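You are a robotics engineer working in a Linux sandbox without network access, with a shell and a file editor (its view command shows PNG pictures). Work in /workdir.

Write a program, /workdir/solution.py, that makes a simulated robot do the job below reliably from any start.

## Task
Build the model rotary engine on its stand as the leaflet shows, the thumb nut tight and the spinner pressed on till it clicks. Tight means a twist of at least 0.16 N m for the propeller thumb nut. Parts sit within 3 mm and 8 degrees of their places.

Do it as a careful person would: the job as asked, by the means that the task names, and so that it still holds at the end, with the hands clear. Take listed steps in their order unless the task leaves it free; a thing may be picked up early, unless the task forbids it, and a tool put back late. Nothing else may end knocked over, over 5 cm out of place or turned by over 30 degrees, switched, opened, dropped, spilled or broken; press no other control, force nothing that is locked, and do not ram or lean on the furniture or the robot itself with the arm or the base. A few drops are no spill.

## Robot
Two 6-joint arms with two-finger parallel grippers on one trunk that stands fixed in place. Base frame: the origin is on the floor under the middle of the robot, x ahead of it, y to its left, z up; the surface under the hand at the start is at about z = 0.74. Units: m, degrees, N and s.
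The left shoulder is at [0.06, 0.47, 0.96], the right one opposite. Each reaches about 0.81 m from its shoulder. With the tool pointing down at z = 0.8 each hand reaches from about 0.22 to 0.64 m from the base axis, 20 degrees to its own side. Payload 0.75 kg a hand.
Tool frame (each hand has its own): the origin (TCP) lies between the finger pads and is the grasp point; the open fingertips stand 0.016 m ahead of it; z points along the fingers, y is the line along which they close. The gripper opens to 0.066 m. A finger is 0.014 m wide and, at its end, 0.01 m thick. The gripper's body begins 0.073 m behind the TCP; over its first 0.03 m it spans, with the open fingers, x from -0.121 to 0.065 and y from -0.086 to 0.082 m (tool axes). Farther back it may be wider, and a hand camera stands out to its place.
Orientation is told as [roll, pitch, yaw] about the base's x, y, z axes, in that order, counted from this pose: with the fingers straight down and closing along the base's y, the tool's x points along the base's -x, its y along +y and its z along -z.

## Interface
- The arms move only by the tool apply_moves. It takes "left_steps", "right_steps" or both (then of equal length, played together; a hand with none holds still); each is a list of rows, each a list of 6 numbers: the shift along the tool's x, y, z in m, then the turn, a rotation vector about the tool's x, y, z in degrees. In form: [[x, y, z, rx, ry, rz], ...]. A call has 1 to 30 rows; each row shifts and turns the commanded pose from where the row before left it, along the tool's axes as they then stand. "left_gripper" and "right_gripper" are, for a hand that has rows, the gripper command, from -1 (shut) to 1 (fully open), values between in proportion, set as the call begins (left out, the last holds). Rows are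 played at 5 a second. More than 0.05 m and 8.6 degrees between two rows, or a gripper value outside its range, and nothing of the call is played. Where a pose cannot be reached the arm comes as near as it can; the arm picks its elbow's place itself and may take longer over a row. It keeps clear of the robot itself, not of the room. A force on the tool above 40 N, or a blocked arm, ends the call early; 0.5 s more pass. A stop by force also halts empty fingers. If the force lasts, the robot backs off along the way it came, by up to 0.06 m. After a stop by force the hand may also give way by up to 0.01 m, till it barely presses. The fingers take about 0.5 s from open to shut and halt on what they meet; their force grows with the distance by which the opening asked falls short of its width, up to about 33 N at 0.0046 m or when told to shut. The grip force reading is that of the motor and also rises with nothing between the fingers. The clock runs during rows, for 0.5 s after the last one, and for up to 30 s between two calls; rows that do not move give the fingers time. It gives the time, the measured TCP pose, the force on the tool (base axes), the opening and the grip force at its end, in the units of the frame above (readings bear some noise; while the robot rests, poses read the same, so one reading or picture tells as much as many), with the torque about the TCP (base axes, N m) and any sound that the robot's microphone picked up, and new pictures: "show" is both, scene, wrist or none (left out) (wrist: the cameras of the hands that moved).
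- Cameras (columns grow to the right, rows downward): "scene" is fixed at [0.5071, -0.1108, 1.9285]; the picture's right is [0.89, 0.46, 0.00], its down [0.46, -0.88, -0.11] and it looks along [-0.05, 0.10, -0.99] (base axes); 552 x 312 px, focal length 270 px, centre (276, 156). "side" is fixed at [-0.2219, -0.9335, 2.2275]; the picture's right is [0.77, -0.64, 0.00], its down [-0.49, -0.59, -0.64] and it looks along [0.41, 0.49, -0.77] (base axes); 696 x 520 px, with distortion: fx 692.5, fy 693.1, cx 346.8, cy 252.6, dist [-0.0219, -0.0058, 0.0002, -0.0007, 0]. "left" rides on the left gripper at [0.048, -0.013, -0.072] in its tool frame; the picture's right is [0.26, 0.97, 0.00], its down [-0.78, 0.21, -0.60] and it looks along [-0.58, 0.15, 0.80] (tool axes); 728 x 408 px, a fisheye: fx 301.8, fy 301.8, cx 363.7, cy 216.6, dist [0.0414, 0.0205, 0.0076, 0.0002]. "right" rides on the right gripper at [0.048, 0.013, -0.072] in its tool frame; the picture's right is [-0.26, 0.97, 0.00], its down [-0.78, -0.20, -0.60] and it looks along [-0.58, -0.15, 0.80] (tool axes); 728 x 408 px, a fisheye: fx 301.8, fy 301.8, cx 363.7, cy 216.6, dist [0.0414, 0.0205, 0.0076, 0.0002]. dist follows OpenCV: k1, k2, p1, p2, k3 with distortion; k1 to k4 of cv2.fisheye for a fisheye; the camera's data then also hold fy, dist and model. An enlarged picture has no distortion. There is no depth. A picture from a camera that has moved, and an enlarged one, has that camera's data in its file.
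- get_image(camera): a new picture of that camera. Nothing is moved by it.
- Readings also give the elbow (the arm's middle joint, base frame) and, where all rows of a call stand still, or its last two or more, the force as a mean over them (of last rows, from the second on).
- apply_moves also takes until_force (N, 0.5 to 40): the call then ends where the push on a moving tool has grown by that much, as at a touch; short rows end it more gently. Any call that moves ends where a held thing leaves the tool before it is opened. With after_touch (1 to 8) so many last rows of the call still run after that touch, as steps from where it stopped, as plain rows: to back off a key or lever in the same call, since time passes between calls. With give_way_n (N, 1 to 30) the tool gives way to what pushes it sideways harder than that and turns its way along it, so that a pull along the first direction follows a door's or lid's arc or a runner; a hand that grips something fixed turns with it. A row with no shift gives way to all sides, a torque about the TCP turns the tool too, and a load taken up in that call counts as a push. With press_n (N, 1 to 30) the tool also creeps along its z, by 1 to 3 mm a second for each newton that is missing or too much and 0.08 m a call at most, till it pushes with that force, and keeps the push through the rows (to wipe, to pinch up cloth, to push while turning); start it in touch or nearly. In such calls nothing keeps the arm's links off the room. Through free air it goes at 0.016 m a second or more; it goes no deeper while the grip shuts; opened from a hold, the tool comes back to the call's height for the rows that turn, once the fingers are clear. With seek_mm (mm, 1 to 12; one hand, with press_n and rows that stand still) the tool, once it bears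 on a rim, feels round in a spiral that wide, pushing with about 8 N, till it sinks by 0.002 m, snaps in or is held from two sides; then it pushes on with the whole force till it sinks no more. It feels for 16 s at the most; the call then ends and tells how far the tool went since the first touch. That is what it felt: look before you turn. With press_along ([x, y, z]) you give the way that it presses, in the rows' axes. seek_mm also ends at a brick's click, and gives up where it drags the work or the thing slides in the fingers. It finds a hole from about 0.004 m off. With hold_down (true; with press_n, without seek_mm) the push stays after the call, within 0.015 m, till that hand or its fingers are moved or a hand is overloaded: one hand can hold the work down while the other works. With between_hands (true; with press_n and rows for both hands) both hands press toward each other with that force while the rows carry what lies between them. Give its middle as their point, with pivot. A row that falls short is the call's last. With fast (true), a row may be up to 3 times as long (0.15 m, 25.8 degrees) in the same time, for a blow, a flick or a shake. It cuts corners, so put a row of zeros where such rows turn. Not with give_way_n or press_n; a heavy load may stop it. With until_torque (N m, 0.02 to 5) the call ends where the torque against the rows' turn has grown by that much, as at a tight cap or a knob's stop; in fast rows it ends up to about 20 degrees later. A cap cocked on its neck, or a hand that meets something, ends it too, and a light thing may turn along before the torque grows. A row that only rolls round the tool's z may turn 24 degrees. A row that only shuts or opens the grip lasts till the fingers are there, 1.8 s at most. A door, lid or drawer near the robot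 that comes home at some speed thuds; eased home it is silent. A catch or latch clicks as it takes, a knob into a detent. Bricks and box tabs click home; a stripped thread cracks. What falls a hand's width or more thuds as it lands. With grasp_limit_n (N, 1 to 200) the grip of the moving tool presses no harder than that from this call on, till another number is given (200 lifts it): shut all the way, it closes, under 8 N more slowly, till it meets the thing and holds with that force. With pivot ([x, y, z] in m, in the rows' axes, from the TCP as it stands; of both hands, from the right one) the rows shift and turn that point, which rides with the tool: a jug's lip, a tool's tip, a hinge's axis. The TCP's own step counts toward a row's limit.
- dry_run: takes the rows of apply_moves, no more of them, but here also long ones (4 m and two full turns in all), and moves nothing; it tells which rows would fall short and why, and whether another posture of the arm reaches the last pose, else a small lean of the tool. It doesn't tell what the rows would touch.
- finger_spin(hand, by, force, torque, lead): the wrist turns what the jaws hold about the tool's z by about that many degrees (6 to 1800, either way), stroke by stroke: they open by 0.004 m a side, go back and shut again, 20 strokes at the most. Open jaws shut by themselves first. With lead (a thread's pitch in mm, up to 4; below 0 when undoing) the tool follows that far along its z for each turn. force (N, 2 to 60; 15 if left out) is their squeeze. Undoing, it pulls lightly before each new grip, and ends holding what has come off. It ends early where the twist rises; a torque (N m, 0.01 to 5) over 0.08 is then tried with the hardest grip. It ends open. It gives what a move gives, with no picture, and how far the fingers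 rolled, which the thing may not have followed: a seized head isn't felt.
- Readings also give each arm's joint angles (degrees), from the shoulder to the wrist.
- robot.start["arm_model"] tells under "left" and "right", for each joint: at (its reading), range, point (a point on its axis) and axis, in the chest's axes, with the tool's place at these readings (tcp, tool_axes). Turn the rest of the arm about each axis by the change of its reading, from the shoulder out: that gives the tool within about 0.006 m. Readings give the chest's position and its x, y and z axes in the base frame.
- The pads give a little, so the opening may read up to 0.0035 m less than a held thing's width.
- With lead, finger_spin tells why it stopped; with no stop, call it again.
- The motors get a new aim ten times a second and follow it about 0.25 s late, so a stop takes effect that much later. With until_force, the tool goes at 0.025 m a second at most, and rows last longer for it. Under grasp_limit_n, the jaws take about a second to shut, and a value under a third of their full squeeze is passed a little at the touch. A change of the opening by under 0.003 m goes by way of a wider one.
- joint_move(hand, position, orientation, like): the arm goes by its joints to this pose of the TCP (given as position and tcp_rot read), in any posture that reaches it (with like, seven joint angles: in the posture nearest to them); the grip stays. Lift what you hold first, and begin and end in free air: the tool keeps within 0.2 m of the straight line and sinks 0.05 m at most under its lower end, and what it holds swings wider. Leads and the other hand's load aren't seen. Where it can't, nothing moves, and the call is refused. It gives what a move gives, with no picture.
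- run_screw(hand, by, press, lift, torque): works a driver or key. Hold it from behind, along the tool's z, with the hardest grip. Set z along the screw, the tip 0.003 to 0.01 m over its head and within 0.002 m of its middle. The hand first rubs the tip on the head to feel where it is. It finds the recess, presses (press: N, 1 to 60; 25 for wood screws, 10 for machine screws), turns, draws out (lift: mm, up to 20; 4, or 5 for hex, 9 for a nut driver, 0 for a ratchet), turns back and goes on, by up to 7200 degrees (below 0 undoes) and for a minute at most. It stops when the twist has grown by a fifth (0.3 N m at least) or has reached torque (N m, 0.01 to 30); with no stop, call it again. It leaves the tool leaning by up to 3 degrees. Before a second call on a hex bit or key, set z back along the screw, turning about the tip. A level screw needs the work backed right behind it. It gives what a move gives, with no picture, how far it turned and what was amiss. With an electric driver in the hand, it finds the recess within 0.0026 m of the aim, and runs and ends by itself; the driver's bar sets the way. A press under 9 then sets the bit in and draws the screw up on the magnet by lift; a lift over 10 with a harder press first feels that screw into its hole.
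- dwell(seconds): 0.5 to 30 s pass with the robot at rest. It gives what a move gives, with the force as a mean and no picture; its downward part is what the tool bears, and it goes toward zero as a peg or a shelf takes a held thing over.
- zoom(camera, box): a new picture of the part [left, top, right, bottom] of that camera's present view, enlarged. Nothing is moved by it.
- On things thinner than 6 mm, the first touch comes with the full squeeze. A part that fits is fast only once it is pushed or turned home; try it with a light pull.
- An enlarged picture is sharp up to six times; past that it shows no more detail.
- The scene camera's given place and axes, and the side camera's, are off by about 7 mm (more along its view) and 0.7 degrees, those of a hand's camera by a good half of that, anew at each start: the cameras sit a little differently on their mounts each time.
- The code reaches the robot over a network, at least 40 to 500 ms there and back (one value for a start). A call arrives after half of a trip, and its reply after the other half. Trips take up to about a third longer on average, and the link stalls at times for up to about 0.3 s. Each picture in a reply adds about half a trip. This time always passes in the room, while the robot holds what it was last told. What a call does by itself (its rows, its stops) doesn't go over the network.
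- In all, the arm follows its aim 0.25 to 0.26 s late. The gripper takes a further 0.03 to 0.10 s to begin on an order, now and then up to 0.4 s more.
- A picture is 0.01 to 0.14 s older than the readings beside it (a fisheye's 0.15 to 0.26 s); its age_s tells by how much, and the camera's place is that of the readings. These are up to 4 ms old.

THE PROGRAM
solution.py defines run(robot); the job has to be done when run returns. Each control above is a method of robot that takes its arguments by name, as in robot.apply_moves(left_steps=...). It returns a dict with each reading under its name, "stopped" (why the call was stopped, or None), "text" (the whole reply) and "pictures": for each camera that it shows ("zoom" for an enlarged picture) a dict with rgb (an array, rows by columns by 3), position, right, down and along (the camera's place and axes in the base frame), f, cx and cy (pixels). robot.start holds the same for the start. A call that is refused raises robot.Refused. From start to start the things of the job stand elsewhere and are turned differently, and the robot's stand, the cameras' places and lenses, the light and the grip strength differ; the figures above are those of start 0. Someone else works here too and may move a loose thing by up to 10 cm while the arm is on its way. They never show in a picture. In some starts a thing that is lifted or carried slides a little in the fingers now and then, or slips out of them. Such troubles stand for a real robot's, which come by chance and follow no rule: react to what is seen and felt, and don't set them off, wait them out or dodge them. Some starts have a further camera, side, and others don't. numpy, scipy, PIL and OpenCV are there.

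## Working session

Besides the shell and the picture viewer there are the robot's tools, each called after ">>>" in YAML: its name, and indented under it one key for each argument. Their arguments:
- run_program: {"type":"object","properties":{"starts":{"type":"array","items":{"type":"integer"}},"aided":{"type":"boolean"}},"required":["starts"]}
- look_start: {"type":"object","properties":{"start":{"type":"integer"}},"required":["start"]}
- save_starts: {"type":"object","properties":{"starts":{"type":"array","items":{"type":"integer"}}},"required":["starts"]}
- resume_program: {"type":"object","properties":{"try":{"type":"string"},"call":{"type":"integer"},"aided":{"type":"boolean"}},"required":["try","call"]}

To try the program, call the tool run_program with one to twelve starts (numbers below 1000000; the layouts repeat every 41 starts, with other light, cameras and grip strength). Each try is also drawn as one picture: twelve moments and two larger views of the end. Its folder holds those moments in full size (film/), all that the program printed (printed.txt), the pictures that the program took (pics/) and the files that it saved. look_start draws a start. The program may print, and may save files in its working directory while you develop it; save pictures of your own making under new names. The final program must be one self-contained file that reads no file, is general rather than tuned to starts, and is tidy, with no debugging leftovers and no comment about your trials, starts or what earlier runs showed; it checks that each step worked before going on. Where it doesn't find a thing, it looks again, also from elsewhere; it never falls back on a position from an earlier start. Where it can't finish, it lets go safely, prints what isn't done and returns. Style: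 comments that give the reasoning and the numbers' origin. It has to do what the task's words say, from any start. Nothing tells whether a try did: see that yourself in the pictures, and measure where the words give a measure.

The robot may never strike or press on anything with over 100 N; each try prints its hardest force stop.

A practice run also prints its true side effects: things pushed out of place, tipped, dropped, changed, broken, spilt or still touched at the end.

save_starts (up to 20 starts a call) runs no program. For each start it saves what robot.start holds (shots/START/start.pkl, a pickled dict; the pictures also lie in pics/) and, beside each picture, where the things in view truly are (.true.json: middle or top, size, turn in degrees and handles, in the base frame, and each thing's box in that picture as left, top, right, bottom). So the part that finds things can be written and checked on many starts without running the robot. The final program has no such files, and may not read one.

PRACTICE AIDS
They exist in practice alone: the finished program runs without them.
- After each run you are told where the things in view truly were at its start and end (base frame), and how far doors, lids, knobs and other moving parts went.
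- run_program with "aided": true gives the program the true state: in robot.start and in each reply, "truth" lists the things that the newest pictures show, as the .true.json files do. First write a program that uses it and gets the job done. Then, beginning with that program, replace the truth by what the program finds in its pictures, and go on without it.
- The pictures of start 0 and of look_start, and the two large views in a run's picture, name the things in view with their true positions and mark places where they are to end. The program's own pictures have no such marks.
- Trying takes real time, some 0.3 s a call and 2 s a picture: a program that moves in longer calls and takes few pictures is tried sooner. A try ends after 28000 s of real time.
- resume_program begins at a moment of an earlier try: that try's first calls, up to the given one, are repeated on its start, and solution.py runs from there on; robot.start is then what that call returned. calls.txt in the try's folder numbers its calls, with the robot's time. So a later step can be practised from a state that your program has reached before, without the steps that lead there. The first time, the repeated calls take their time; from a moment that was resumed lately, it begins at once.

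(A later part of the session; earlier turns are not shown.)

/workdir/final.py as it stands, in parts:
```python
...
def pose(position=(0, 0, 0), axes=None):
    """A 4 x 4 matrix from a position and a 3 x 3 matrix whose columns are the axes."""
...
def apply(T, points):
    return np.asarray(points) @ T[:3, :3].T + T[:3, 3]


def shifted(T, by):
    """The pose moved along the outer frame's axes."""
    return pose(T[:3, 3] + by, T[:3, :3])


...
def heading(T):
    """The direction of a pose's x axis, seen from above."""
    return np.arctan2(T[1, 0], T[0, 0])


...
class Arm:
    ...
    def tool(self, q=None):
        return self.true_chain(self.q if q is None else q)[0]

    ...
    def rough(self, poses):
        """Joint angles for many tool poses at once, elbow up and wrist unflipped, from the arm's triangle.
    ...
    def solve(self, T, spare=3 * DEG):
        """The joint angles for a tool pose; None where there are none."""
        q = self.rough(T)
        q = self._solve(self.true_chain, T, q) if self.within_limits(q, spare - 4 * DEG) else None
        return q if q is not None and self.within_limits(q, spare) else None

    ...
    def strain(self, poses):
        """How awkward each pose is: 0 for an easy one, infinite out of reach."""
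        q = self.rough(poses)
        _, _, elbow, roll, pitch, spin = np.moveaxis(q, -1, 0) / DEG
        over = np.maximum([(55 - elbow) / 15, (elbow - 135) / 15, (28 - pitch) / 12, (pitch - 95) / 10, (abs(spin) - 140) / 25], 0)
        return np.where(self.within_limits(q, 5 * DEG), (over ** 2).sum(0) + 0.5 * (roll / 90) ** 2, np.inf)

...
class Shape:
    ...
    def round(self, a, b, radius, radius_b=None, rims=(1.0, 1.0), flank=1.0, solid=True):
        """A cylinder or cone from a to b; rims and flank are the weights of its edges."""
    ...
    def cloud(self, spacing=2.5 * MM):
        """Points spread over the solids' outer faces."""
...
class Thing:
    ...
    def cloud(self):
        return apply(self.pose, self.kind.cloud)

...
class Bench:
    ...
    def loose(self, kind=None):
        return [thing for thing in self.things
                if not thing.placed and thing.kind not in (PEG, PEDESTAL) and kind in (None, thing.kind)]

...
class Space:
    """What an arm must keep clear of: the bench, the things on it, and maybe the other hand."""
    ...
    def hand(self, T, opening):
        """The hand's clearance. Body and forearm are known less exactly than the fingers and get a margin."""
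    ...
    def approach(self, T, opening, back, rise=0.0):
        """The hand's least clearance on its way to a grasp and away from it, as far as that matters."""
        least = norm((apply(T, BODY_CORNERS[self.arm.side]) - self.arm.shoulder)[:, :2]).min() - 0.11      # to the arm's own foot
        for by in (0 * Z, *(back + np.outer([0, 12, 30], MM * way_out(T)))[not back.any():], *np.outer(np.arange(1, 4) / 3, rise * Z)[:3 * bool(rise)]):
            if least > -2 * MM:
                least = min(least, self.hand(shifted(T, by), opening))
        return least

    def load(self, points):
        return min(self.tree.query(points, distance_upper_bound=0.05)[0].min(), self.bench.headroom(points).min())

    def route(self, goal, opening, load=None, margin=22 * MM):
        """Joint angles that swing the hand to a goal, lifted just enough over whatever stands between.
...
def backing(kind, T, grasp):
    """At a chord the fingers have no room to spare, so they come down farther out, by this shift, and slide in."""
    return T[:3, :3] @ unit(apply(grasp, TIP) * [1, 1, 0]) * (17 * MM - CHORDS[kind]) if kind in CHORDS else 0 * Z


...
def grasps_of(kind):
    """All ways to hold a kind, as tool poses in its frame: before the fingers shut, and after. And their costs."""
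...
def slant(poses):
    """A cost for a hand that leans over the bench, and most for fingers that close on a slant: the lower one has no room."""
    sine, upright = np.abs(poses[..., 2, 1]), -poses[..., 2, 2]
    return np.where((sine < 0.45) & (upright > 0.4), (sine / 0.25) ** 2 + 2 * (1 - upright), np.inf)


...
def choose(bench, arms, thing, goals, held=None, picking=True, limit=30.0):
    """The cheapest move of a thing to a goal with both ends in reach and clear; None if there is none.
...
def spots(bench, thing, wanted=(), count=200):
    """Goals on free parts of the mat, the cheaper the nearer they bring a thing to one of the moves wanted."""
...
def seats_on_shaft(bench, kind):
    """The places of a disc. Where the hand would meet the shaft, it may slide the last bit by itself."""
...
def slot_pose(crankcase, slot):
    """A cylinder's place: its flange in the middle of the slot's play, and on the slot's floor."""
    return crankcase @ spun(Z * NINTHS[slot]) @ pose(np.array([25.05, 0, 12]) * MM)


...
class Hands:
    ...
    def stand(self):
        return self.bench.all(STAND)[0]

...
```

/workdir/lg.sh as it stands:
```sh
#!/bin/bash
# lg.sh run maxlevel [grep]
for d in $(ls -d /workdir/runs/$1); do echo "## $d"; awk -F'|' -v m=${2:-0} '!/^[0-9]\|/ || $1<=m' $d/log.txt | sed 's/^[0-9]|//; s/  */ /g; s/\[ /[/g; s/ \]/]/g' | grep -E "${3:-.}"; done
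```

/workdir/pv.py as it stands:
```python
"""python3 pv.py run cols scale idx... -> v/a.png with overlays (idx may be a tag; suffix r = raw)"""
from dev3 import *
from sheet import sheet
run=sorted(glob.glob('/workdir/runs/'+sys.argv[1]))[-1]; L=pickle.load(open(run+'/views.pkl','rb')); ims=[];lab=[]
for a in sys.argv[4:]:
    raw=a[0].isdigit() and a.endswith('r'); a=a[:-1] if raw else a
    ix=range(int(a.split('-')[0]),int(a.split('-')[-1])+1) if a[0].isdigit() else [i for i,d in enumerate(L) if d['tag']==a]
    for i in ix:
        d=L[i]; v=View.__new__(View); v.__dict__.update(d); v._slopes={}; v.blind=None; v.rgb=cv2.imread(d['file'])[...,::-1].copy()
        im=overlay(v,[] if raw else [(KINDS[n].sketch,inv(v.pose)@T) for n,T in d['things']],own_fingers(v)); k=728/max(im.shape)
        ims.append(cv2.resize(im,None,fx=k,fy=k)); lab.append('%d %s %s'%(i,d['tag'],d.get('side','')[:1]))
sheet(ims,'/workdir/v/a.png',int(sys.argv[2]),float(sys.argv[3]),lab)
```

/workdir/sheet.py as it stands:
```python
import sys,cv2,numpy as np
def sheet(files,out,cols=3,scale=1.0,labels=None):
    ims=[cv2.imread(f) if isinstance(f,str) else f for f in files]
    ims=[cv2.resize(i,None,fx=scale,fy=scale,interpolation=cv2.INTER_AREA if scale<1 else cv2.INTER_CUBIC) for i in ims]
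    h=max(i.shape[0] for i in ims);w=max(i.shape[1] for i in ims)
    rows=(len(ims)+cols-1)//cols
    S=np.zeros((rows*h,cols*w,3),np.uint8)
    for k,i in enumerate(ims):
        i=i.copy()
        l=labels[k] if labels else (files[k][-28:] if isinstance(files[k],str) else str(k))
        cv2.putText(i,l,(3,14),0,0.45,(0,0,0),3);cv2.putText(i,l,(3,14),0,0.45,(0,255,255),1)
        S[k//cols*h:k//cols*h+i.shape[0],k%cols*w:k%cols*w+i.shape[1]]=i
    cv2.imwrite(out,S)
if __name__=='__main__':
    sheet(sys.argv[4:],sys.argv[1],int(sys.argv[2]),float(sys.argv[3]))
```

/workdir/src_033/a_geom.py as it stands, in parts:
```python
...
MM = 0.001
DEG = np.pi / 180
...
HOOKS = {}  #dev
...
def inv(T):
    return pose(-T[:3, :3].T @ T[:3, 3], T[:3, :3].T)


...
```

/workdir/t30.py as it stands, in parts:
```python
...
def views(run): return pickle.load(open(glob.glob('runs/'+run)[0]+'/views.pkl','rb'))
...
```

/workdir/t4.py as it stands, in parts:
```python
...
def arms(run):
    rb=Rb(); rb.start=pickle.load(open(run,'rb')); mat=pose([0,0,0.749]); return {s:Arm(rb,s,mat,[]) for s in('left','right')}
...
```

View /workdir/v/a.png

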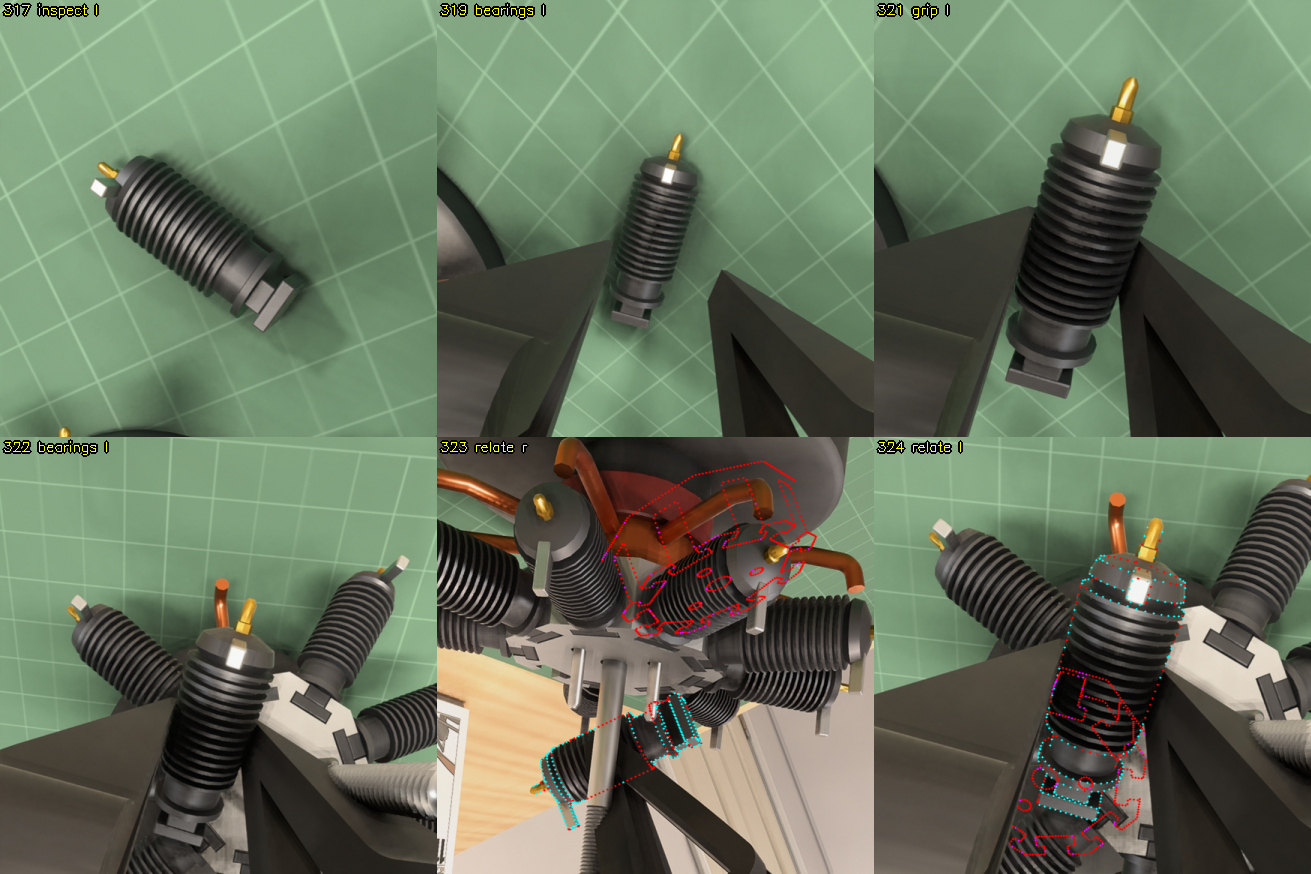

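```bash
cd /workdir; cat > t31.py <<'E'
from dev3 import *
HOOKS['log']=lambda *a,**k:None
job,n=pickle.load(open(glob.glob('runs/033*496')[0]+'/ck_cylinder_8.pkl','rb')); L=pickle.load(open(glob.glob('runs/033*496')[0]+'/views.pkl','rb'))
arm=job.arms[1]; arm.q=L[321]['q']; arm.opening=0.0207
cyl=job.bench.loose(CYLINDER)[0]; grip=inv(L[321]['tool'])@L[321]['things'][0][1]
case=job.bench.all(CRANKCASE)[0]; T=shifted(slot_pose(case.pose,job.slots[8]),28*MM*Z)@inv(grip); goal=arm.solve(T,0)
print(arm.q/DEG,goal/DEG,L[322]['q']/DEG,job.stand.pose[:3,3]/MM)
sp=Space(job.bench,arm,[cyl]); load=apply(grip,CYLINDER.cloud[::3])
path=sp.route(goal,0.0207,load)
for q in path:
    T=arm.tool(q); print(np.round(T[:3,3]/MM),np.round(q/DEG),'hand %.0f load %.0f'%(sp.hand(T,0.0207)/MM,sp.load(apply(T,load))/MM))
E
python3 t31.py
```

```text
[ 33.88  26.4  105.14  16.31  42.42  54.82] [  39.6    59.2    33.13  -10.36   83.75 -148.65] [  40.08   57.37   32.7    -9.71   84.12 -149.33] [500.21 123.53  -0.31]
[401. 192.  78.] [ 34.  24. 105.  16.  45.  56.] hand 19 load 24
[401. 192.  98.] [ 34.  22. 104.  15.  48.  57.] hand 24 load 29
[401. 192. 103.] [ 34.  21. 103.  15.  49.  57.] hand 25 load 31
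[401. 192. 103.] [ 34.  21. 103.  15.  49.  57.] hand 25 load 31
[409. 187. 133.] [34. 20. 99. 13. 55. 50.] hand 27 load 38
[413. 184. 133.] [34. 21. 97. 13. 56. 46.] hand 27 load 35
[417. 181. 133.] [34. 22. 96. 13. 56. 41.] hand 27 load 33
[421. 178. 133.] [34. 22. 94. 12. 57. 37.] hand 27 load 31
[425. 176. 133.] [35. 23. 93. 12. 58. 33.] hand 27 load 30
[429. 173. 133.] [35. 24. 91. 11. 58. 29.] hand 27 load 29
[432. 171. 133.] [35. 25. 90. 11. 59. 24.] hand 27 load 28
[436. 168. 133.] [35. 26. 89. 11. 60. 20.] hand 27 load 27
[440. 166. 133.] [35. 27. 87. 10. 60. 16.] hand 27 load 26
[444. 164. 133.] [35. 28. 86. 10. 61. 12.] hand 27 load 26
[447. 161. 148.] [35. 27. 83.  9. 64.  8.] hand 27 load 33
[451. 159. 163.] [35. 27. 80.  8. 67.  4.] hand 27 load 29
[455. 157. 178.] [36. 27. 77.  8. 70. -0.] hand 27 load 28
[458. 155. 193.] [36. 27. 74.  7. 73. -4.] hand 27 load 33
[462. 153. 193.] [36. 28. 72.  7. 74. -8.] hand 27 load 31
[465. 151. 193.] [ 36.  29.  71.   7.  74. -13.] hand 27 load 29
[469. 149. 193.] [ 36.  30.  69.   6.  75. -17.] hand 27 load 28
[472. 147. 193.] [ 36.  31.  68.   6.  76. -21.] hand 27 load 27
[475. 145. 193.] [ 36.  32.  66.   5.  76. -25.] hand 27 load 25
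[479. 143. 193.] [ 36.  33.  65.   5.  77. -30.] hand 27 load 24
[482. 141. 193.] [ 36.  34.  63.   4.  78. -34.] hand 25 load 23
[485. 140. 208.] [ 37.  34.  59.   4.  81. -38.] hand 27 load 36
[488. 138. 208.] [ 37.  35.  58.   3.  82. -42.] hand 27 load 35
[491. 137. 208.] [ 37.  36.  56.   3.  82. -46.] hand 27 load 35
[494. 135. 208.] [ 37.  37.  55.   2.  83. -51.] hand 27 load 34
[497. 134. 208.] [ 37.  38.  53.   2.  84. -55.] hand 27 load 34
[500. 132. 208.] [ 37.  39.  51.   1.  85. -59.] hand 27 load 33
[503. 131. 208.] [ 37.  40.  50.   1.  85. -63.] hand 27 load 33
[506. 129. 208.] [ 37.  41.  48.   0.  86. -68.] hand 27 load 33
[509. 128. 208.] [ 37.  42.  46.  -0.  87. -72.] hand 27 load 33
[511. 127. 208.] [ 38.  43.  44.  -1.  88. -76.] hand 27 load 34
[514. 126. 208.] [ 38.  44.  43.  -1.  88. -80.] hand 27 load 34
[517. 125. 208.] [ 38.  45.  41.  -2.  89. -85.] hand 27 load 35
[519. 124. 208.] [ 38.  45.  39.  -2.  90. -89.] hand 27 load 36
[521. 123. 223.] [ 38.  47.  34.  -3.  94. -93.] hand 27 load 199
[523. 122. 237.] [ 38.  48.  28.  -3.  97. -98.] hand 27 load 214
[510. 133. 214.] [  38.   51.   28.   -4.  102. -103.] hand 27 load 39
[494. 148. 197.] [  38.   53.   28.   -5.  109. -108.] hand 24 load 30
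[487. 154. 188.] [  39.   54.   28.   -6.  111. -112.] hand 27 load 32
[484. 154. 185.] [  39.   55.   28.   -6.  112. -117.] hand 27 load 32
[480. 147. 209.] [  40.   52.   28.   -7.  112. -120.] hand 27 load 43
[480. 148. 199.] [  40.   53.   28.   -8.  112. -125.] hand 27 load 36
[481. 149. 192.] [  40.   54.   28.   -8.  112. -129.] hand 27 load 31
[482. 151. 187.] [  40.   55.   28.   -9.  112. -134.] hand 25 load 28
[482. 152. 183.] [  41.   55.   28.  -10.  112. -139.] hand 22 load 26
[483. 153. 179.] [  41.   56.   28.  -11.  112. -143.] hand 18 load 24
[484. 154. 176.] [  41.   56.   28.  -11.  112. -148.] hand 15 load 22
[484. 155. 172.] [  41.   57.   28.  -12.  112. -153.] hand 14 load 21
[485. 156. 169.] [  41.   57.   28.  -13.  112. -157.] hand 13 load 21
[485. 156. 169.] [  41.   57.   28.  -13.  112. -157.] hand 13 load 21
[485. 156. 169.] [  41.   57.   28.  -13.  112. -157.] hand 13 load 21
[490. 168. 142.] [  40.   60.   28.  -13.  112. -159.] hand 0 load 33
[489. 167. 142.] [  40.   60.   28.  -13.  112. -158.] hand -0 load 33
[489. 166. 142.] [  40.   60.   28.  -12.  112. -157.] hand -1 load 32
[488. 166. 142.] [  40.   60.   28.  -12.  112. -156.] hand -1 load 32
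[488. 165. 143.] [  40.   60.   28.  -12.  112. -155.] hand -1 load 31
[503. 152. 145.] [  40.   59.   28.  -11.  106. -154.] hand -3 load 19
[515. 142. 142.] [  40.   59.   28.  -11.  102. -153.] hand -2 load 11
[526. 133. 140.] [  40.   59.   28.  -11.   98. -152.] hand 7 load 5
[536. 124. 140.] [  40.   59.   28.  -10.   94. -151.] hand 15 load 6
[546. 116. 140.] [  40.   59.   28.  -10.   90. -150.] hand 24 load 18
[549. 114. 126.] [  40.   59.   30.  -10.   87. -149.] hand 22 load 20
[549. 113. 106.] [  40.   59.   33.  -10.   84. -149.] hand 8 load 10
```

```bash
cd /workdir; cat > t32.py <<'E'
from dev3 import *
HOOKS['log']=lambda *a,**k:None
for ck in ('survey','intake_pipe_ring'):
    job,n=pickle.load(open(glob.glob('runs/033*511')[0]+'/ck_%s.pkl'%ck,'rb')); b=job.bench
    t=b.all(CRANKCASE)[0]; print(ck,b.middle,b.leaflet,t.pose[:3,3],heading(t.pose)/DEG)
    og,g,c=grasps_of(CRANKCASE)
    for arm in job.arms:
        st=arm.strain(t.pose@og)+slant(t.pose@og); ix=np.argsort(st)[:14]; sp=Space(b,arm,[t])
        print(arm.side,arm.shoulder,np.isfinite(st).sum())
        for i in ix:
            if np.isfinite(st[i]): print('  ',i,'%.1f'%st[i],'z',np.round((t.pose@og[i])[:3,2],2),'room %.1f'%(sp.approach(t.pose@og[i],0.066,backing(CRANKCASE,t.pose,og[i]))/MM), np.round(arm.rough(t.pose@og[i])/DEG))
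    m=choose(b,job.arms,t,spots(b,t)); print(m and (m.cost,m.arm.side,m.goal.pose[:3,3]))
    m=choose(b,job.arms,t,seats_on_shaft(b,CRANKCASE)); print(m and (m.cost,m.arm.side,m.goal.pose[:3,3]))
    w=[choose(b,[a],t,seats_on_shaft(b,CRANKCASE),picking=False) for a in job.arms]; print([x and x.cost for x in w])
E
python3 t32.py
```

```text
survey [0.49 0.18 0.  ] (np.float64(-0.33499999999999897), np.float64(0.37500000000000167)) [ 0.61  0.05 -0.  ] 67.28262874587058
right [ 0.06 -0.47  0.21] 0
left [0.06 0.47 0.21] 30
   117 0.4 z [ 0.48 -0.31 -0.82] room 4.1 [39. 58. 58. -7. 33. 14.]
   116 0.4 z [ 0.48 -0.31 -0.82] room 1.4 [39. 59. 57. -7. 33. 14.]
   113 0.4 z [ 0.42 -0.27 -0.87] room 4.1 [39. 61. 49. -4. 43. 12.]
   112 0.4 z [ 0.42 -0.27 -0.87] room 1.4 [39. 61. 49. -4. 43. 12.]
   121 0.6 z [ 0.54 -0.35 -0.77] room 4.1 [ 40.  56.  64. -12.  24.  19.]
   120 0.6 z [ 0.54 -0.35 -0.77] room 1.4 [ 40.  57.  64. -12.  24.  19.]
   79 0.7 z [ 0.19 -0.61 -0.77] room -7.8 [ 29.  63.  50.  41.  46. 114.]
   78 0.7 z [ 0.19 -0.61 -0.77] room -7.8 [ 29.  64.  50.  42.  46. 114.]
   83 0.8 z [ 0.21 -0.68 -0.71] room -14.5 [ 28.  62.  55.  52.  43. 103.]
   81 0.8 z [ 0.21 -0.68 -0.71] room -7.8 [ 29.  63.  54.  51.  43. -75.]
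   82 0.8 z [ 0.21 -0.68 -0.71] room -16.4 [ 28.  63.  55.  52.  43. 103.]
   77 0.8 z [ 0.19 -0.61 -0.77] room -7.8 [ 30.  64.  48.  40.  47. -64.]
   80 0.8 z [ 0.21 -0.68 -0.71] room -7.8 [ 29.  63.  53.  51.  43. -75.]
   76 0.8 z [ 0.19 -0.61 -0.77] room -7.8 [ 30.  64.  48.  40.  47. -65.]
(np.float64(1.3874926662557876), 'left', array([0.61, 0.06, 0.  ]))
(np.float64(0.9875814284800635), 'left', array([0.53, 0.18, 0.05]))
[None, np.float64(0.3090708212934138)]
intake_pipe_ring [0.49 0.18 0.  ] (np.float64(-0.33499999999999897), np.float64(0.37500000000000167)) [ 0.61  0.05 -0.  ] 67.28262874587058
right [ 0.06 -0.47  0.21] 0
left [0.06 0.47 0.21] 30
   117 0.4 z [ 0.48 -0.31 -0.82] room -4.3 [39. 58. 57. -7. 33. 14.]
   116 0.4 z [ 0.48 -0.31 -0.82] room -5.4 [39. 59. 57. -7. 33. 14.]
   113 0.4 z [ 0.42 -0.27 -0.87] room -4.9 [39. 61. 49. -4. 43. 12.]
   112 0.4 z [ 0.42 -0.27 -0.87] room -6.2 [39. 62. 49. -4. 43. 12.]
   121 0.6 z [ 0.54 -0.35 -0.77] room -6.0 [ 39.  56.  64. -12.  24.  19.]
   120 0.6 z [ 0.54 -0.35 -0.77] room -5.9 [ 39.  57.  64. -12.  24.  19.]
   79 0.7 z [ 0.19 -0.61 -0.77] room -17.2 [ 29.  63.  50.  41.  46. 114.]
   78 0.7 z [ 0.19 -0.61 -0.77] room -19.1 [ 29.  64.  50.  42.  46. 114.]
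   83 0.8 z [ 0.21 -0.68 -0.71] room -21.9 [ 28.  63.  55.  52.  43. 103.]
   82 0.8 z [ 0.21 -0.68 -0.71] room -20.2 [ 28.  63.  55.  52.  43. 103.]
   81 0.8 z [ 0.21 -0.68 -0.71] room -9.1 [ 29.  63.  53.  51.  43. -75.]
   80 0.8 z [ 0.21 -0.68 -0.71] room -11.0 [ 29.  63.  53.  51.  43. -75.]
   77 0.8 z [ 0.19 -0.61 -0.77] room -7.6 [ 30.  64.  48.  40.  47. -65.]
   76 0.8 z [ 0.19 -0.61 -0.77] room -7.6 [ 30.  64.  48.  41.  47. -65.]
None
None
[None, np.float64(0.3089879030332541)]
```

```bash
cd /workdir; for s in 493 494 496 497 503 509 514 531; do ./lg.sh "033*$s" 2 | grep -B4 -E 'TROUBLE.*(moved|together)' | grep -E 'TROUBLE|before|model|pic|inspect' | cut -c1-150; done
```

```text
451|645 pic 91 bearings
453|646 before [1.18 0.64 0.05 0.29 0.11 0.27] share 0.20
453|646 pic 92 before
453|646 TROUBLE the cylinder has been moved
797|1096 pic 160 bearings
799|1097 before [-0.04 1.43 0.06 -0. -0.05 0.57] share 0.04
799|1097 pic 161 before
799|1097 TROUBLE the cylinder has been moved
55|124 pic 16 bearings
58|126 before [0.31 0.27 0.01 0. -0. -0.] share 0.01
58|126 pic 17 before
58|126 TROUBLE the thumb nut has been moved
264|432 model [0.25 -1.6 0. -0.] [0. 0.25]
264|432 pic 62 relate
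264|432 pic 63 relate
264|432 TROUBLE the intake pipe ring and the stand do not show together
1877|2692 model [-0.84 -0.03 -0.31 -0.] [0. 0.32]
1877|2692 pic 374 relate
1877|2692 pic 375 relate
1877|2692 TROUBLE the propeller and the stand do not show together
2078|2996 model [-0.25 -0.67 -0.2 -0.] [0. 0.28]
2078|2996 pic 420 relate
2078|2996 pic 421 relate
2078|2996 TROUBLE the washer and the stand do not show together
1708|2557 pic 316 bearings
1710|2558 before [0.51 -0.15 -0.11 0.01 0.01 0.] share 0.03
1710|2558 pic 317 before
1710|2558 TROUBLE the propeller boss has been moved
1204|1977 pic 227 bearings
1206|1979 before [0.96 -0.48 0.01 -0.03 0.02 -0.33] share 0.04
1206|1979 pic 228 before
1206|1979 TROUBLE the cylinder has been moved
```

```bash
cd /workdir; python3 pv.py '033*503' 2 0.6 374 375 420 421; cp v/a.png v/b.png; python3 pv.py '033*496' 2 0.6 62 63; python3 -c "
import cv2,numpy as np
a=cv2.imread('v/a.png');b=cv2.imread('v/b.png');w=max(a.shape[1],b.shape[1])
p=lambda x:np.pad(x,((0,0),(0,w-x.shape[1]),(0,0)))
cv2.imwrite('v/a.png',np.vstack([p(b),p(a)]))"; ./lg.sh '033*503' 2 | awk -F'|' '($1>=1855 && $1<=1877)||($1>=2055&&$1<=2078)' | grep -E 'watch|model|slid|align|over' | cut -c1-130;  ./lg.sh '033*496' 2 | awk -F'|' '($1>=240 && $1<=264)' | grep -E 'watch|model|slid|align|over' | cut -c1-130
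```

```text
1858|2676 over [0.11 -0.48 3.17 -0.22 -0.33 0.18] False
1863|2679 slid [-0.33 0.03 0.67] 0.76 next 0.59
1863|2679 align right [-0.19 1.13 0.62] share 0.61
1863|2679 slid [0.33 1. 0.] 0.55 next 0.50
1863|2679 model [0.26 0.99 -0.05 0.] [0.84 0.13]
1871|2689 over [0.27 0.74 2.02 0.08 0.03 0.03] True
1877|2692 slid [0.33 0.22 1.65] 0.76 next 0.58
1877|2692 align right [0.26 1.29 1.37] share 0.61
1877|2692 slid [-1.33 3. 0.] 0.34 next 0.34
1877|2692 model [-0.84 -0.03 -0.31 -0.] [0. 0.32]
2055|2976 over [0.23 -0.37 2.71 -0.03 0.06 0.11] True
2061|2980 slid [-0.33 0.22 0.63] 0.54 next 0.43
2061|2980 align right [-0.28 1.44 0.51] share 0.56
2061|2980 slid [0.33 -1.33 0.] 0.26 next 0.26
2061|2980 model [0.6 0.18 -0.43 -0.02] [0. 0.3]
2063|2984 over [0.25 0.1 3.95 0.13 0.3 0.13] False
2069|2988 slid [-0.65 0.28 0.62] 0.62 next 0.39
2069|2988 align right [-0.34 1.72 0.3] share 0.56
2069|2988 slid [0. -3. 0.] 0.27 next 0.27
2069|2988 model [0.44 -0.14 -0.53 -0.01] [0. 0.25]
2072|2993 over [-0.23 -0.14 4.32 0.23 0.52 0.07] False
2078|2996 slid [0. 0.3 1.3] 0.61 next 0.41
2078|2996 align right [0.14 1.56 1.02] share 0.56
2078|2996 slid [0. -1. 0.] 0.28 next 0.26
2078|2996 model [-0.25 -0.67 -0.2 -0.] [0. 0.28]
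245|415 slid [0.69 -0.57 1.19] 0.80 next 0.54
245|415 align right [1.07 -0.57 1.17] share 0.65
245|415 slid [-3. 3. 0.] 0.21 next 0.16
245|415 model [1.17 -1.6 0. -0.] [0. 0.18]
246|418 over [0.15 0.11 3.34 0.23 0.29 -0.34] False
252|421 slid [0.78 -0.86 0.81] 0.74 next 0.48
252|421 align right [1.24 -0.73 0.59] share 0.67
252|421 slid [-0.67 -2.67 0.] 0.61 next 0.58
252|421 model [0.69 -1.33 -0.06 -0.1] [0.5 0.22]
253|424 over [0.16 0.11 3.17 0.14 0.14 -0.2] True
259|427 slid [0.71 -0.58 1.17] 0.77 next 0.51
259|427 align right [1.53 -0.41 1.06] share 0.66
259|427 slid [1. -1.67 0.] 0.24 next 0.24
259|427 model [0.55 -1.48 0. 0.] [0. 0.21]
259|427 over [-0.34 0.03 2.14 0.16 0.19 -0.19] False
264|432 slid [0.78 -0.87 0.81] 0.76 next 0.47
264|432 align right [1.48 -0.45 0.8] share 0.67
264|432 slid [0. -2. 0.] 0.24 next 0.24
264|432 model [0.25 -1.6 0. -0.] [0. 0.25]
```

View /workdir/v/a.png

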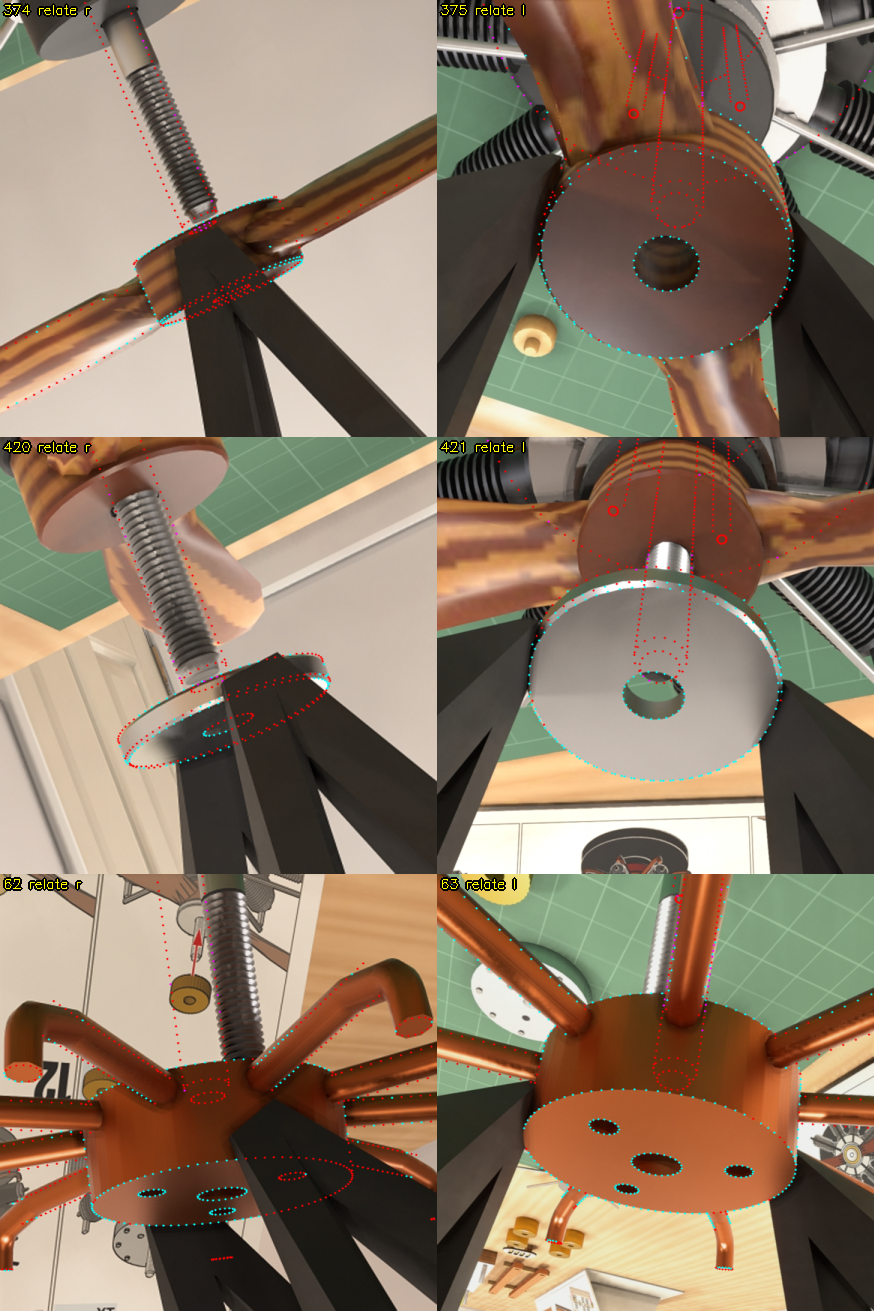

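```bash
cd /workdir; sed -n 128,252p src/d_shape.py; cat src/f_survey.py | head -40; cat x2.py | head -70
```

```text
        to_eye = eye - points
        way = unit(to_eye)
        for planes, middle, radius, _ in self.solids:
            near = np.nonzero(~hidden & (norm(np.cross(middle - points, way)) < radius + grown))[0]
            if len(near):
                start = points[near] @ planes[:, :3].T + planes[:, 3] - grown
                rate = to_eye[near] @ planes[:, :3].T
                cut = -start / np.where(np.abs(rate) < 1e-12, 1e-12, rate)
                enters, leaves = np.where(rate < 0, cut, 0).max(1), np.where(rate >= 0, cut, 1).min(1)
                hidden[near] = np.maximum(enters, 0) < np.minimum(leaves, 1)
        return hidden


def seen_edges(view, shape, T, cover=None):
    """The edges of a shape at pose T in the camera's frame that the picture can show.

    cover is a shape in the camera's frame that may hide some of them.
    """
    eye = inv(T)[:3, 3]
    points, tangents, weights = shape.outline(eye)
    keep = np.nonzero(view.inside(view.project(apply(T, points)), 3) & (apply(T, points)[:, 2] > 0.02)
                      & (norm(np.cross(tangents, unit(points - eye))) > 0.2))[0]
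    keep = keep[~shape.hides(points[keep], eye)]
    if cover is not None:
        keep = keep[~cover.hides(apply(T, points[keep]), np.zeros(3), 0.0)]
    return points[keep], tangents[keep], weights[keep]


def edge_pixels(view, T, points, tangents):
    """The edge points in the picture, and the unit normals of the edges there."""
    p = apply(T, points)
    pixels = view.project(p)
    along = unit(view.project(p + 1e-4 * tangents @ T[:3, :3].T) - pixels)
    return pixels, along[:, ::-1] * [-1, 1]


def edges_near(view, pixels, normals, reach):
    """For each point, the offsets and strengths (0 to 1) of up to three edges within reach along its normal."""
    level = int(np.clip(np.log2(reach / 6), 0, 3))
    scale, steps = 2 ** level, int(np.ceil(reach / 2 ** level)) + 1
    grid = ((pixels + 0.5) / scale - 0.5)[:, None] + normals[:, None] * np.arange(-steps, steps + 1)[:, None]
    gx, gy, light = view.slopes_at(level, grid)
    nx, ny = normals.T[:, :, None, None]
    across, along = norm(gx * nx + gy * ny), norm(gy * nx - gx * ny)
    left, middle, right = across[:, :-2], across[:, 1:-1], across[:, 2:]
    peak = (middle > left) & (middle >= right) & (along[:, 1:-1] < 0.6 * middle)
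    strength = np.where(peak, middle ** 2 / (middle ** 2 + (EDGE_SLOPE * light[:, 1:-1]) ** 2 + 1e-9), 0)
    offset = np.arange(1 - steps, steps) + 0.5 * (left - right) / np.minimum(left - 2 * middle + right, -1e-9)
    best = np.argsort(-strength, 1)[:, :3]
    return np.take_along_axis(offset, best, 1) * scale, np.take_along_axis(strength, best, 1)


EDGE_SLOPE = 0.03       # change of log brightness per pixel at which an edge counts half


def edge_terms(view, T, edges, found, width):
    """Normal equations that pull a shape at T (camera frame) onto the edges found, and the weight that fits."""
    points, _, weights = edges
    pixels, normals, offsets, strengths = found
    p = apply(T, points)
    misses = np.sum((view.project(p) - pixels) * normals, 1)[:, None] - offsets
    votes = strengths / (1 + (misses / width) ** 2) ** 2
    best = np.argmax(votes, 1)[:, None]
    miss, vote = np.take_along_axis(misses, best, 1)[:, 0], np.take_along_axis(votes, best, 1)[:, 0] * weights
    slope = np.c_[normals, -np.sum(normals * p[:, :2], 1) / p[:, 2]] * (view.f / p[:, 2:])
    J = np.c_[slope, np.cross(p - T[:3, 3], slope)]
    # Neighbouring points share their errors, so each counts as no better than a pixel.
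    w = vote / max(width, 1.0) ** 2
    return (J.T * w) @ J, (J.T * w) @ miss, vote


def fit_shape(view, shape, T, spread, reach=3 * MM, cover=None, prior=None):
    """Refines the pose T of a shape in the camera's frame.

    spread is the 6 x 6 covariance of the prior (T unless given), reach how far off T may be.
    Returns the pose, the information that the picture gave, and the share of the edges that was found.
    """
    prior, firm = T if prior is None else prior, np.linalg.inv(spread)
    pixel = norm(T[:3, 3]) / view.f
    least = max(4.0, 0.6 * MM / pixel)
    reach = max(reach / pixel, least)
    while True:
        edges = seen_edges(view, shape, T, cover)
        if len(edges[0]) < 12:
            return T, np.zeros((6, 6)), 0.0
        pixels, normals = edge_pixels(view, T, *edges[:2])
        found = (pixels, normals, *edges_near(view, pixels, normals, reach))
        for width in np.array([0.6, 0.45, 0.3, 0.25]) * reach:
            H, g, vote = edge_terms(view, T, edges, found, width)
            T = nudged(T, -np.linalg.solve(H + firm, g + firm @ gap(prior, T)))
        if reach <= least:
            return T, H, edge_terms(view, T, edges, found, least / 2)[2].sum() / edges[2].sum()
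        reach = max(reach * 0.5, least)


def shares_shifted(view, shape, T, shifts, cover=None):
    """For each of many small shifts of a shape, the share of its edges that lie right on one in the picture."""
    points, tangents, weights = seen_edges(view, shape, T, cover)
    if len(points) < 12:
        return np.zeros(len(shifts))
    thin = slice(None, None, len(points) // 400 + 1)
    nx, ny = edge_pixels(view, T, points[thin], tangents[thin])[1].T[..., None]
    points = apply(T, points[thin])
    level = int(np.clip(np.log2(0.35 * MM * view.f / norm(points.mean(0))), 0, 3))
    grid = (view.project(points + shifts[:, None]) + 0.5) / 2 ** level - 0.5
    gx, gy, light = view.slopes_at(level, grid)
    across, along = np.sum((gx * nx + gy * ny) ** 2, -1), np.sum((gy * nx - gx * ny) ** 2, -1)
    return across / (across + 3 * along + (EDGE_SLOPE * light) ** 2 + 1e-9) @ weights[thin] / weights[thin].sum()


def share_seen(view, shape, T, width=1 * MM, cover=None):
    """The share of a shape's edges that the picture shows within about this width, without any fitting."""
    edges = seen_edges(view, shape, T, cover)
    if len(edges[0]) < 12:
        return 0.0
    pixels, normals = edge_pixels(view, T, *edges[:2])
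    width = max(width * view.f / norm(T[:3, 3]), 2.0)
    offsets, strengths = edges_near(view, pixels, normals, 2 * width)
    return (strengths / (1 + (offsets / width) ** 2) ** 2).max(1) @ edges[2] / edges[2].sum()


def spread_of(shift, lean, axes=np.eye(3)):
    """A pose covariance from spreads along and about three axes (the columns)."""
    B = np.kron(np.eye(2), axes)
    return B @ np.diag(np.r_[np.broadcast_to(shift, 3), np.broadcast_to(lean, 3)] ** 2) @ B.T
from e_parts import *

# ---------------------------------------------------------------- the first look round

TABLE = -9 * MM                         # the table's top against the mat's
MAT_SIZE = np.array([0.36, 0.86])
MAT_HEIGHT = 0.749                      # "about 0.74" and the mat's thickness; the grid then tells it exactly


def hand_down(position, yaw=0.0, pitch=0.0):
    return pose(position, turn(Z * yaw) @ turn(-Y * pitch) @ HAND_DOWN)


def find_mat(pictures):
    """The middle of the mat, roughly, from the room's cameras: where a box of its size holds most green."""
    pitch = 0.01
    x, y = np.arange(-0.1, 1.1, pitch), np.arange(-1.0, 1.0, pitch)
    points = np.stack(np.broadcast_arrays(x[:, None], y, MAT_HEIGHT), -1)
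    votes = np.zeros(points.shape[:2], np.float32)
    for picture in pictures:
        pixels = to_pixels(picture, apply(inv(camera_pose(picture)), points)).reshape(*votes.shape, 2)
        green = is_mat(cv2.blur(picture['rgb'], (3, 3))).astype(np.float32)
        votes += cv2.remap(green - 0.3, pixels.astype(np.float32), None, cv2.INTER_LINEAR)
    score = cv2.blur(votes, tuple(int(n) | 1 for n in MAT_SIZE[::-1] / pitch))
    i, j = np.unravel_index(np.argmax(score), score.shape)
    return np.array([x[i], y[j], 0]) if score[i, j] > 0.2 else None


def wide_view(arm):
    """The open space ahead of the fingers, about 50 degrees across."""
    return arm.zoom([205, 0, 485, 280] if arm.side == 'right' else [243, 0, 523, 280])
import sys; sys.path.insert(0,'/workdir')
from dev3 import *
@guarded
def run(robot):
    job=begin(robot,Finisher); D=[]
    for arm in job.arms: arm.jump(arm.solve(job.parking(arm)))
    for arm in job.arms:
        s=np.sign(arm.shoulder[1])
        for k,(p,pitch) in enumerate([([0.54,0.04*s,0.2],35),([0.42,0.25*s,0.2],0)][:2 if s>0 else 1]):
            T=hand_down(p,np.arctan2(p[1]-arm.shoulder[1],p[0]-arm.shoulder[0]),pitch*DEG)
            arm.follow(arm.line(shifted(T,Z*0.03)),learn=True,still=2); arm.follow(arm.line(T,0.01),learn=True,still=2)
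            for dz in [-1.5]*5+[4]*4+[2.5]*7+[-4]*4+[-2]*12+[0]*2:
                C=shifted(arm.command,Z*dz*MM); arm.aim=arm._solve(arm.chain,C,arm.aim); arm.send([C])
                m,h=arm.play_of(arm.q)
                D.append((arm.side,k,dz,arm.aim.copy(),arm.q.copy(),m-arm.slack,h,arm.slack.copy(),arm.tool()[:3,3],job.robot.last[arm.side+'_wrist_force']))
        arm.follow(arm.line(job.parking(arm)))
    pickle.dump(D,open('D.pkl','wb'))
```

```bash
cd /workdir; cat lay.py; cat t21.py; ./lg.sh '033*493' 2 | awk -F'|' '($1>=515 && $1<=536)' | cut -c1-150; ./lg.sh '033*49[37]' 2 | grep -B7 '!!.*force on the tool' | grep -E 'sink|stir|!!|over' | cut -c1-130
```

```text
from dev3 import *
import json
HOOKS['log']=lambda *a,**k:0
NM={'mounting ring':RING,'intake pipe ring':INTAKE,'crankcase':CRANKCASE,'finned cylinder':CYLINDER,'crankcase cover':COVER,'push rod ring':PUSH_RODS,'propeller boss':BOSS,'wooden propeller':PROPELLER}
def kind_of(n):
    return NM.get(n) or (WASHER if 'washer' in n else NUT if 'nut' in n else SPINNER if 'spinner' in n else STAND if 'stand' in n else None)
JOB=pickle.load(open('/workdir/runs/030_start410/ck_survey.pkl','rb'))[0]
def layout(s):
    L=json.load(open('/workdir/shots/%d/pics/000_scene.true.json'%s))['things']; th=[]
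    for t in L:
        k=kind_of(t['name'])
        if k is None: continue
        c=np.array(t['centre'])-[0,0,.749]; R=turn(Z*t['yaw']*DEG); foot=t['foot_top_z'][0]-.749
        if k is CYLINDER: T=pose(c*[1,1,0]-R@[.027,0,0]+Z*(10.5*MM+(foot if t['tilt']<3 or t['tilt']>40 else 0)),R)
        else: T=pose(c*[1,1,0]+Z*(foot if t['tilt']<3 else max(c[2]-k.height/2,0)),R)
        x=Thing(k,T,None); x.true_tilt=t['tilt']; th.append(x)
    return th
def bench_of(s,st=None):
    th=layout(s); stand=[t for t in th if t.kind is STAND]
    if not stand: return None,th
    c=stand[0].pose[:3,3]; b=Bench(c*[1,1,0]-35*MM*X,JOB.arms); b.things=th; stand[0].placed=True; b.leaflet=(c[1]-0.22,c[1]+0.265)
    return b,th
def bench_of(s):
    th=layout(s); st=pickle.load(open('/workdir/shots/%d/start.pkl'%s,'rb'))
    m=find_mat([st['pictures'][n] for n in ('scene','side') if n in st['pictures']])
    c=np.array([np.round((m[0]+.035-.505)/.02)*.02+.505,np.round(m[1]/.02)*.02,0])
    stand=Thing(STAND,pose(c,turn(Z*30*DEG)),None); stand.placed=True
    b=Bench(c-35*MM*X,JOB.arms); b.things=[stand]+th; b.leaflet=(c[1]-0.22,c[1]+0.265)
    return b
def pickable(b,t,limit=30):
    og,g,co=grasps_of(t.kind); best=None
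    outer = t.cloud()[(norm(t.kind.cloud[:, :2]) > t.kind.radius + 5 * MM) & (t.kind is not CYLINDER)]
    for arm in JOB.arms:
        cost=co+arm.strain(t.pose@og)+slant(t.pose@og); sp=Space(b,arm,[t],more=[outer])
        for k in np.argsort(cost)[:400]:
            if cost[k]>=(best[0] if best else limit): break
            T=t.pose@og[k]
            if all(sp.hand(shifted(T,way_out(T)*h*MM+backing(t.kind,t.pose,og[k])*(h>0)),opening_for(t.kind,og[k]))>0.5*MM for h in (0,12,30)): best=(cost[k],arm.side,k); break
    return best
import sys,glob,pickle; sys.path.insert(0,'/workdir')
from dev3 import *
import dev3
im=[]
for s in (410,411,412,415,423,427,432,449):
    job,n=pickle.load(open(glob.glob('runs/030_start%d/ck_survey.pkl'%s)[0],'rb')); b=job.bench
    I=np.full((480,1000,3),255,np.uint8)
    px=lambda p:(int(500-(p[1]-b.middle[1])*1000),int(240-(p[0]-b.middle[0])*1000))
    for p in b.edge(): cv2.circle(I,px(p),0,(0,160,0))
    for t in b.things:
        c=(0,0,200) if t.kind is CYLINDER else (0,140,255) if t.kind in(PEG,PEDESTAL) else (120,120,120)
        for p in t.cloud(): cv2.circle(I,px(p),0,c)
        if t.kind is CYLINDER: cv2.putText(I,'%.0f'%(roll_of(t.pose)/DEG),px(t.middle),0,.5,(0,0,0),1)
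    cv2.putText(I,str(s),(5,20),0,.7,(0,0,0),2); im.append(I)
cv2.imwrite('v/a.png',np.vstack([np.hstack(im[i:i+2]) for i in range(0,8,2)]))
516|738 bearings left True [0.01 -0.01 -0.04 -0. -0. -0.] [0.15 -0.1 -0.28 -0.01 -0.04 -0.03]
516|738 pic 107 bearings
521|743 bearings left True [0.02 0.02 0.01 -0. 0. -0.01] [0.17 0.14 -0.22 -0.01 0.01 -0.04]
521|743 pic 108 bearings
523|745 pic 109 inspect
523|745 pic 110 inspect
523|745 inspect cylinder [368.99 428.48 19.16] z [-0.01 0.35 0.94] merit 0.76
523|745 choose cylinder left cost 10.4 lean -30 z [-0.26 -0.48 -0.84] tip [29. -1. -3.] at [527. 33. 66.] roll -0 4
523|745 choose cylinder left cost 3.6 lean -45 z [-0.13 -0.7 -0.7] tip [30. -2. -2.] at [527. 33. 66.] roll -0 1
527|761 bearings left True [-0.06 -0.09 -0.01 -0.02 0. 0.] [0.05 -0.13 0.05 -0.07 -0. 0.04]
527|761 pic 111 bearings
529|763 before [0.08 0.24 0.08 -0.11 -0.25 0.08] share 0.68
529|763 pic 112 before
532|766 sink [-5.21 -1.62 11.95 -0.34 0.42 0.38] [0.48 -0.06]
533|766 sink [-2.8 -0.44 4.76 -0.47 0.19 0.48] [0.62 -0.32]
534|767 !! [] stopped in row 1 (left hand): the force on the tool passed its limit at 42 N (the readings are from after the stop); the commanded pose 
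534|767 sink [-2.97 -0.36 4.7 -0.85 0.26 0.53] stopped in row 1 (left hand): the force on the tool passed its limit at 42 N (the readings are from aft
534|767 TROUBLE the left arm was stopped: stopped in row 1 (left hand): the force on the tool passed its limit at 42 N (the readings are from after th
492|707 sink [0.62 5.43 12.62 0.2 -1.03 0.11] [-0. 0.23]
493|708 sink [-0.08 1.49 4.65 -0.03 -0.54 0.2] [0. 0.23]
494|709 sink [-0.27 -0.2 1.43 -0.09 -0.43 0.16] [0.14 0.18]
495|710 sink [-0.13 0.18 1.12 -0.12 -0.45 0.15] [0.33 0.09]
496|711 sink [0.14 0.32 0.82 -0.31 -0.4 0.43] [0.43 0.09]
497|711 sink [0.02 0.57 0.73 -0.35 -0.99 0.72] [2. 0.06]
498|712 !! [] stopped in row 1 (left hand): the force on the tool passed its limit at 51 N (the readings are from after the stop);
532|766 sink [-5.21 -1.62 11.95 -0.34 0.42 0.38] [0.48 -0.06]
533|766 sink [-2.8 -0.44 4.76 -0.47 0.19 0.48] [0.62 -0.32]
534|767 !! [] stopped in row 1 (left hand): the force on the tool passed its limit at 42 N (the readings are from after the stop);
1435|2239 sink [-0.78 -0.27 13.88 -0.14 -0.39 0.04] [-0.06 -0.2]
1436|2240 sink [0.32 -0.06 6.54 -0.13 0.13 -0.05] [0.02 -0.21]
1437|2241 sink [0.11 -0.16 4.22 -0.11 0.25 -0.14] [0.4 -0.21]
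1438|2242 sink [0.45 -0.06 4.11 -0. 0.22 -0.28] [0.81 -0.21]
1439|2243 sink [0.92 -0.09 3.83 0.16 0.07 -0.52] [1.07 -0.21]
1440|2244 sink [1.32 -0.2 3.64 0.2 -0.89 -0.71] [2. -0.07]
1441|2245 sink [1.4 -0.23 3.36 0.08 -1.69 -0.71] [2. 0.09]
1442|2246 !! [] stopped in row 1 (left hand): the force on the tool passed its limit at 46 N (the readings are from after the stop
```

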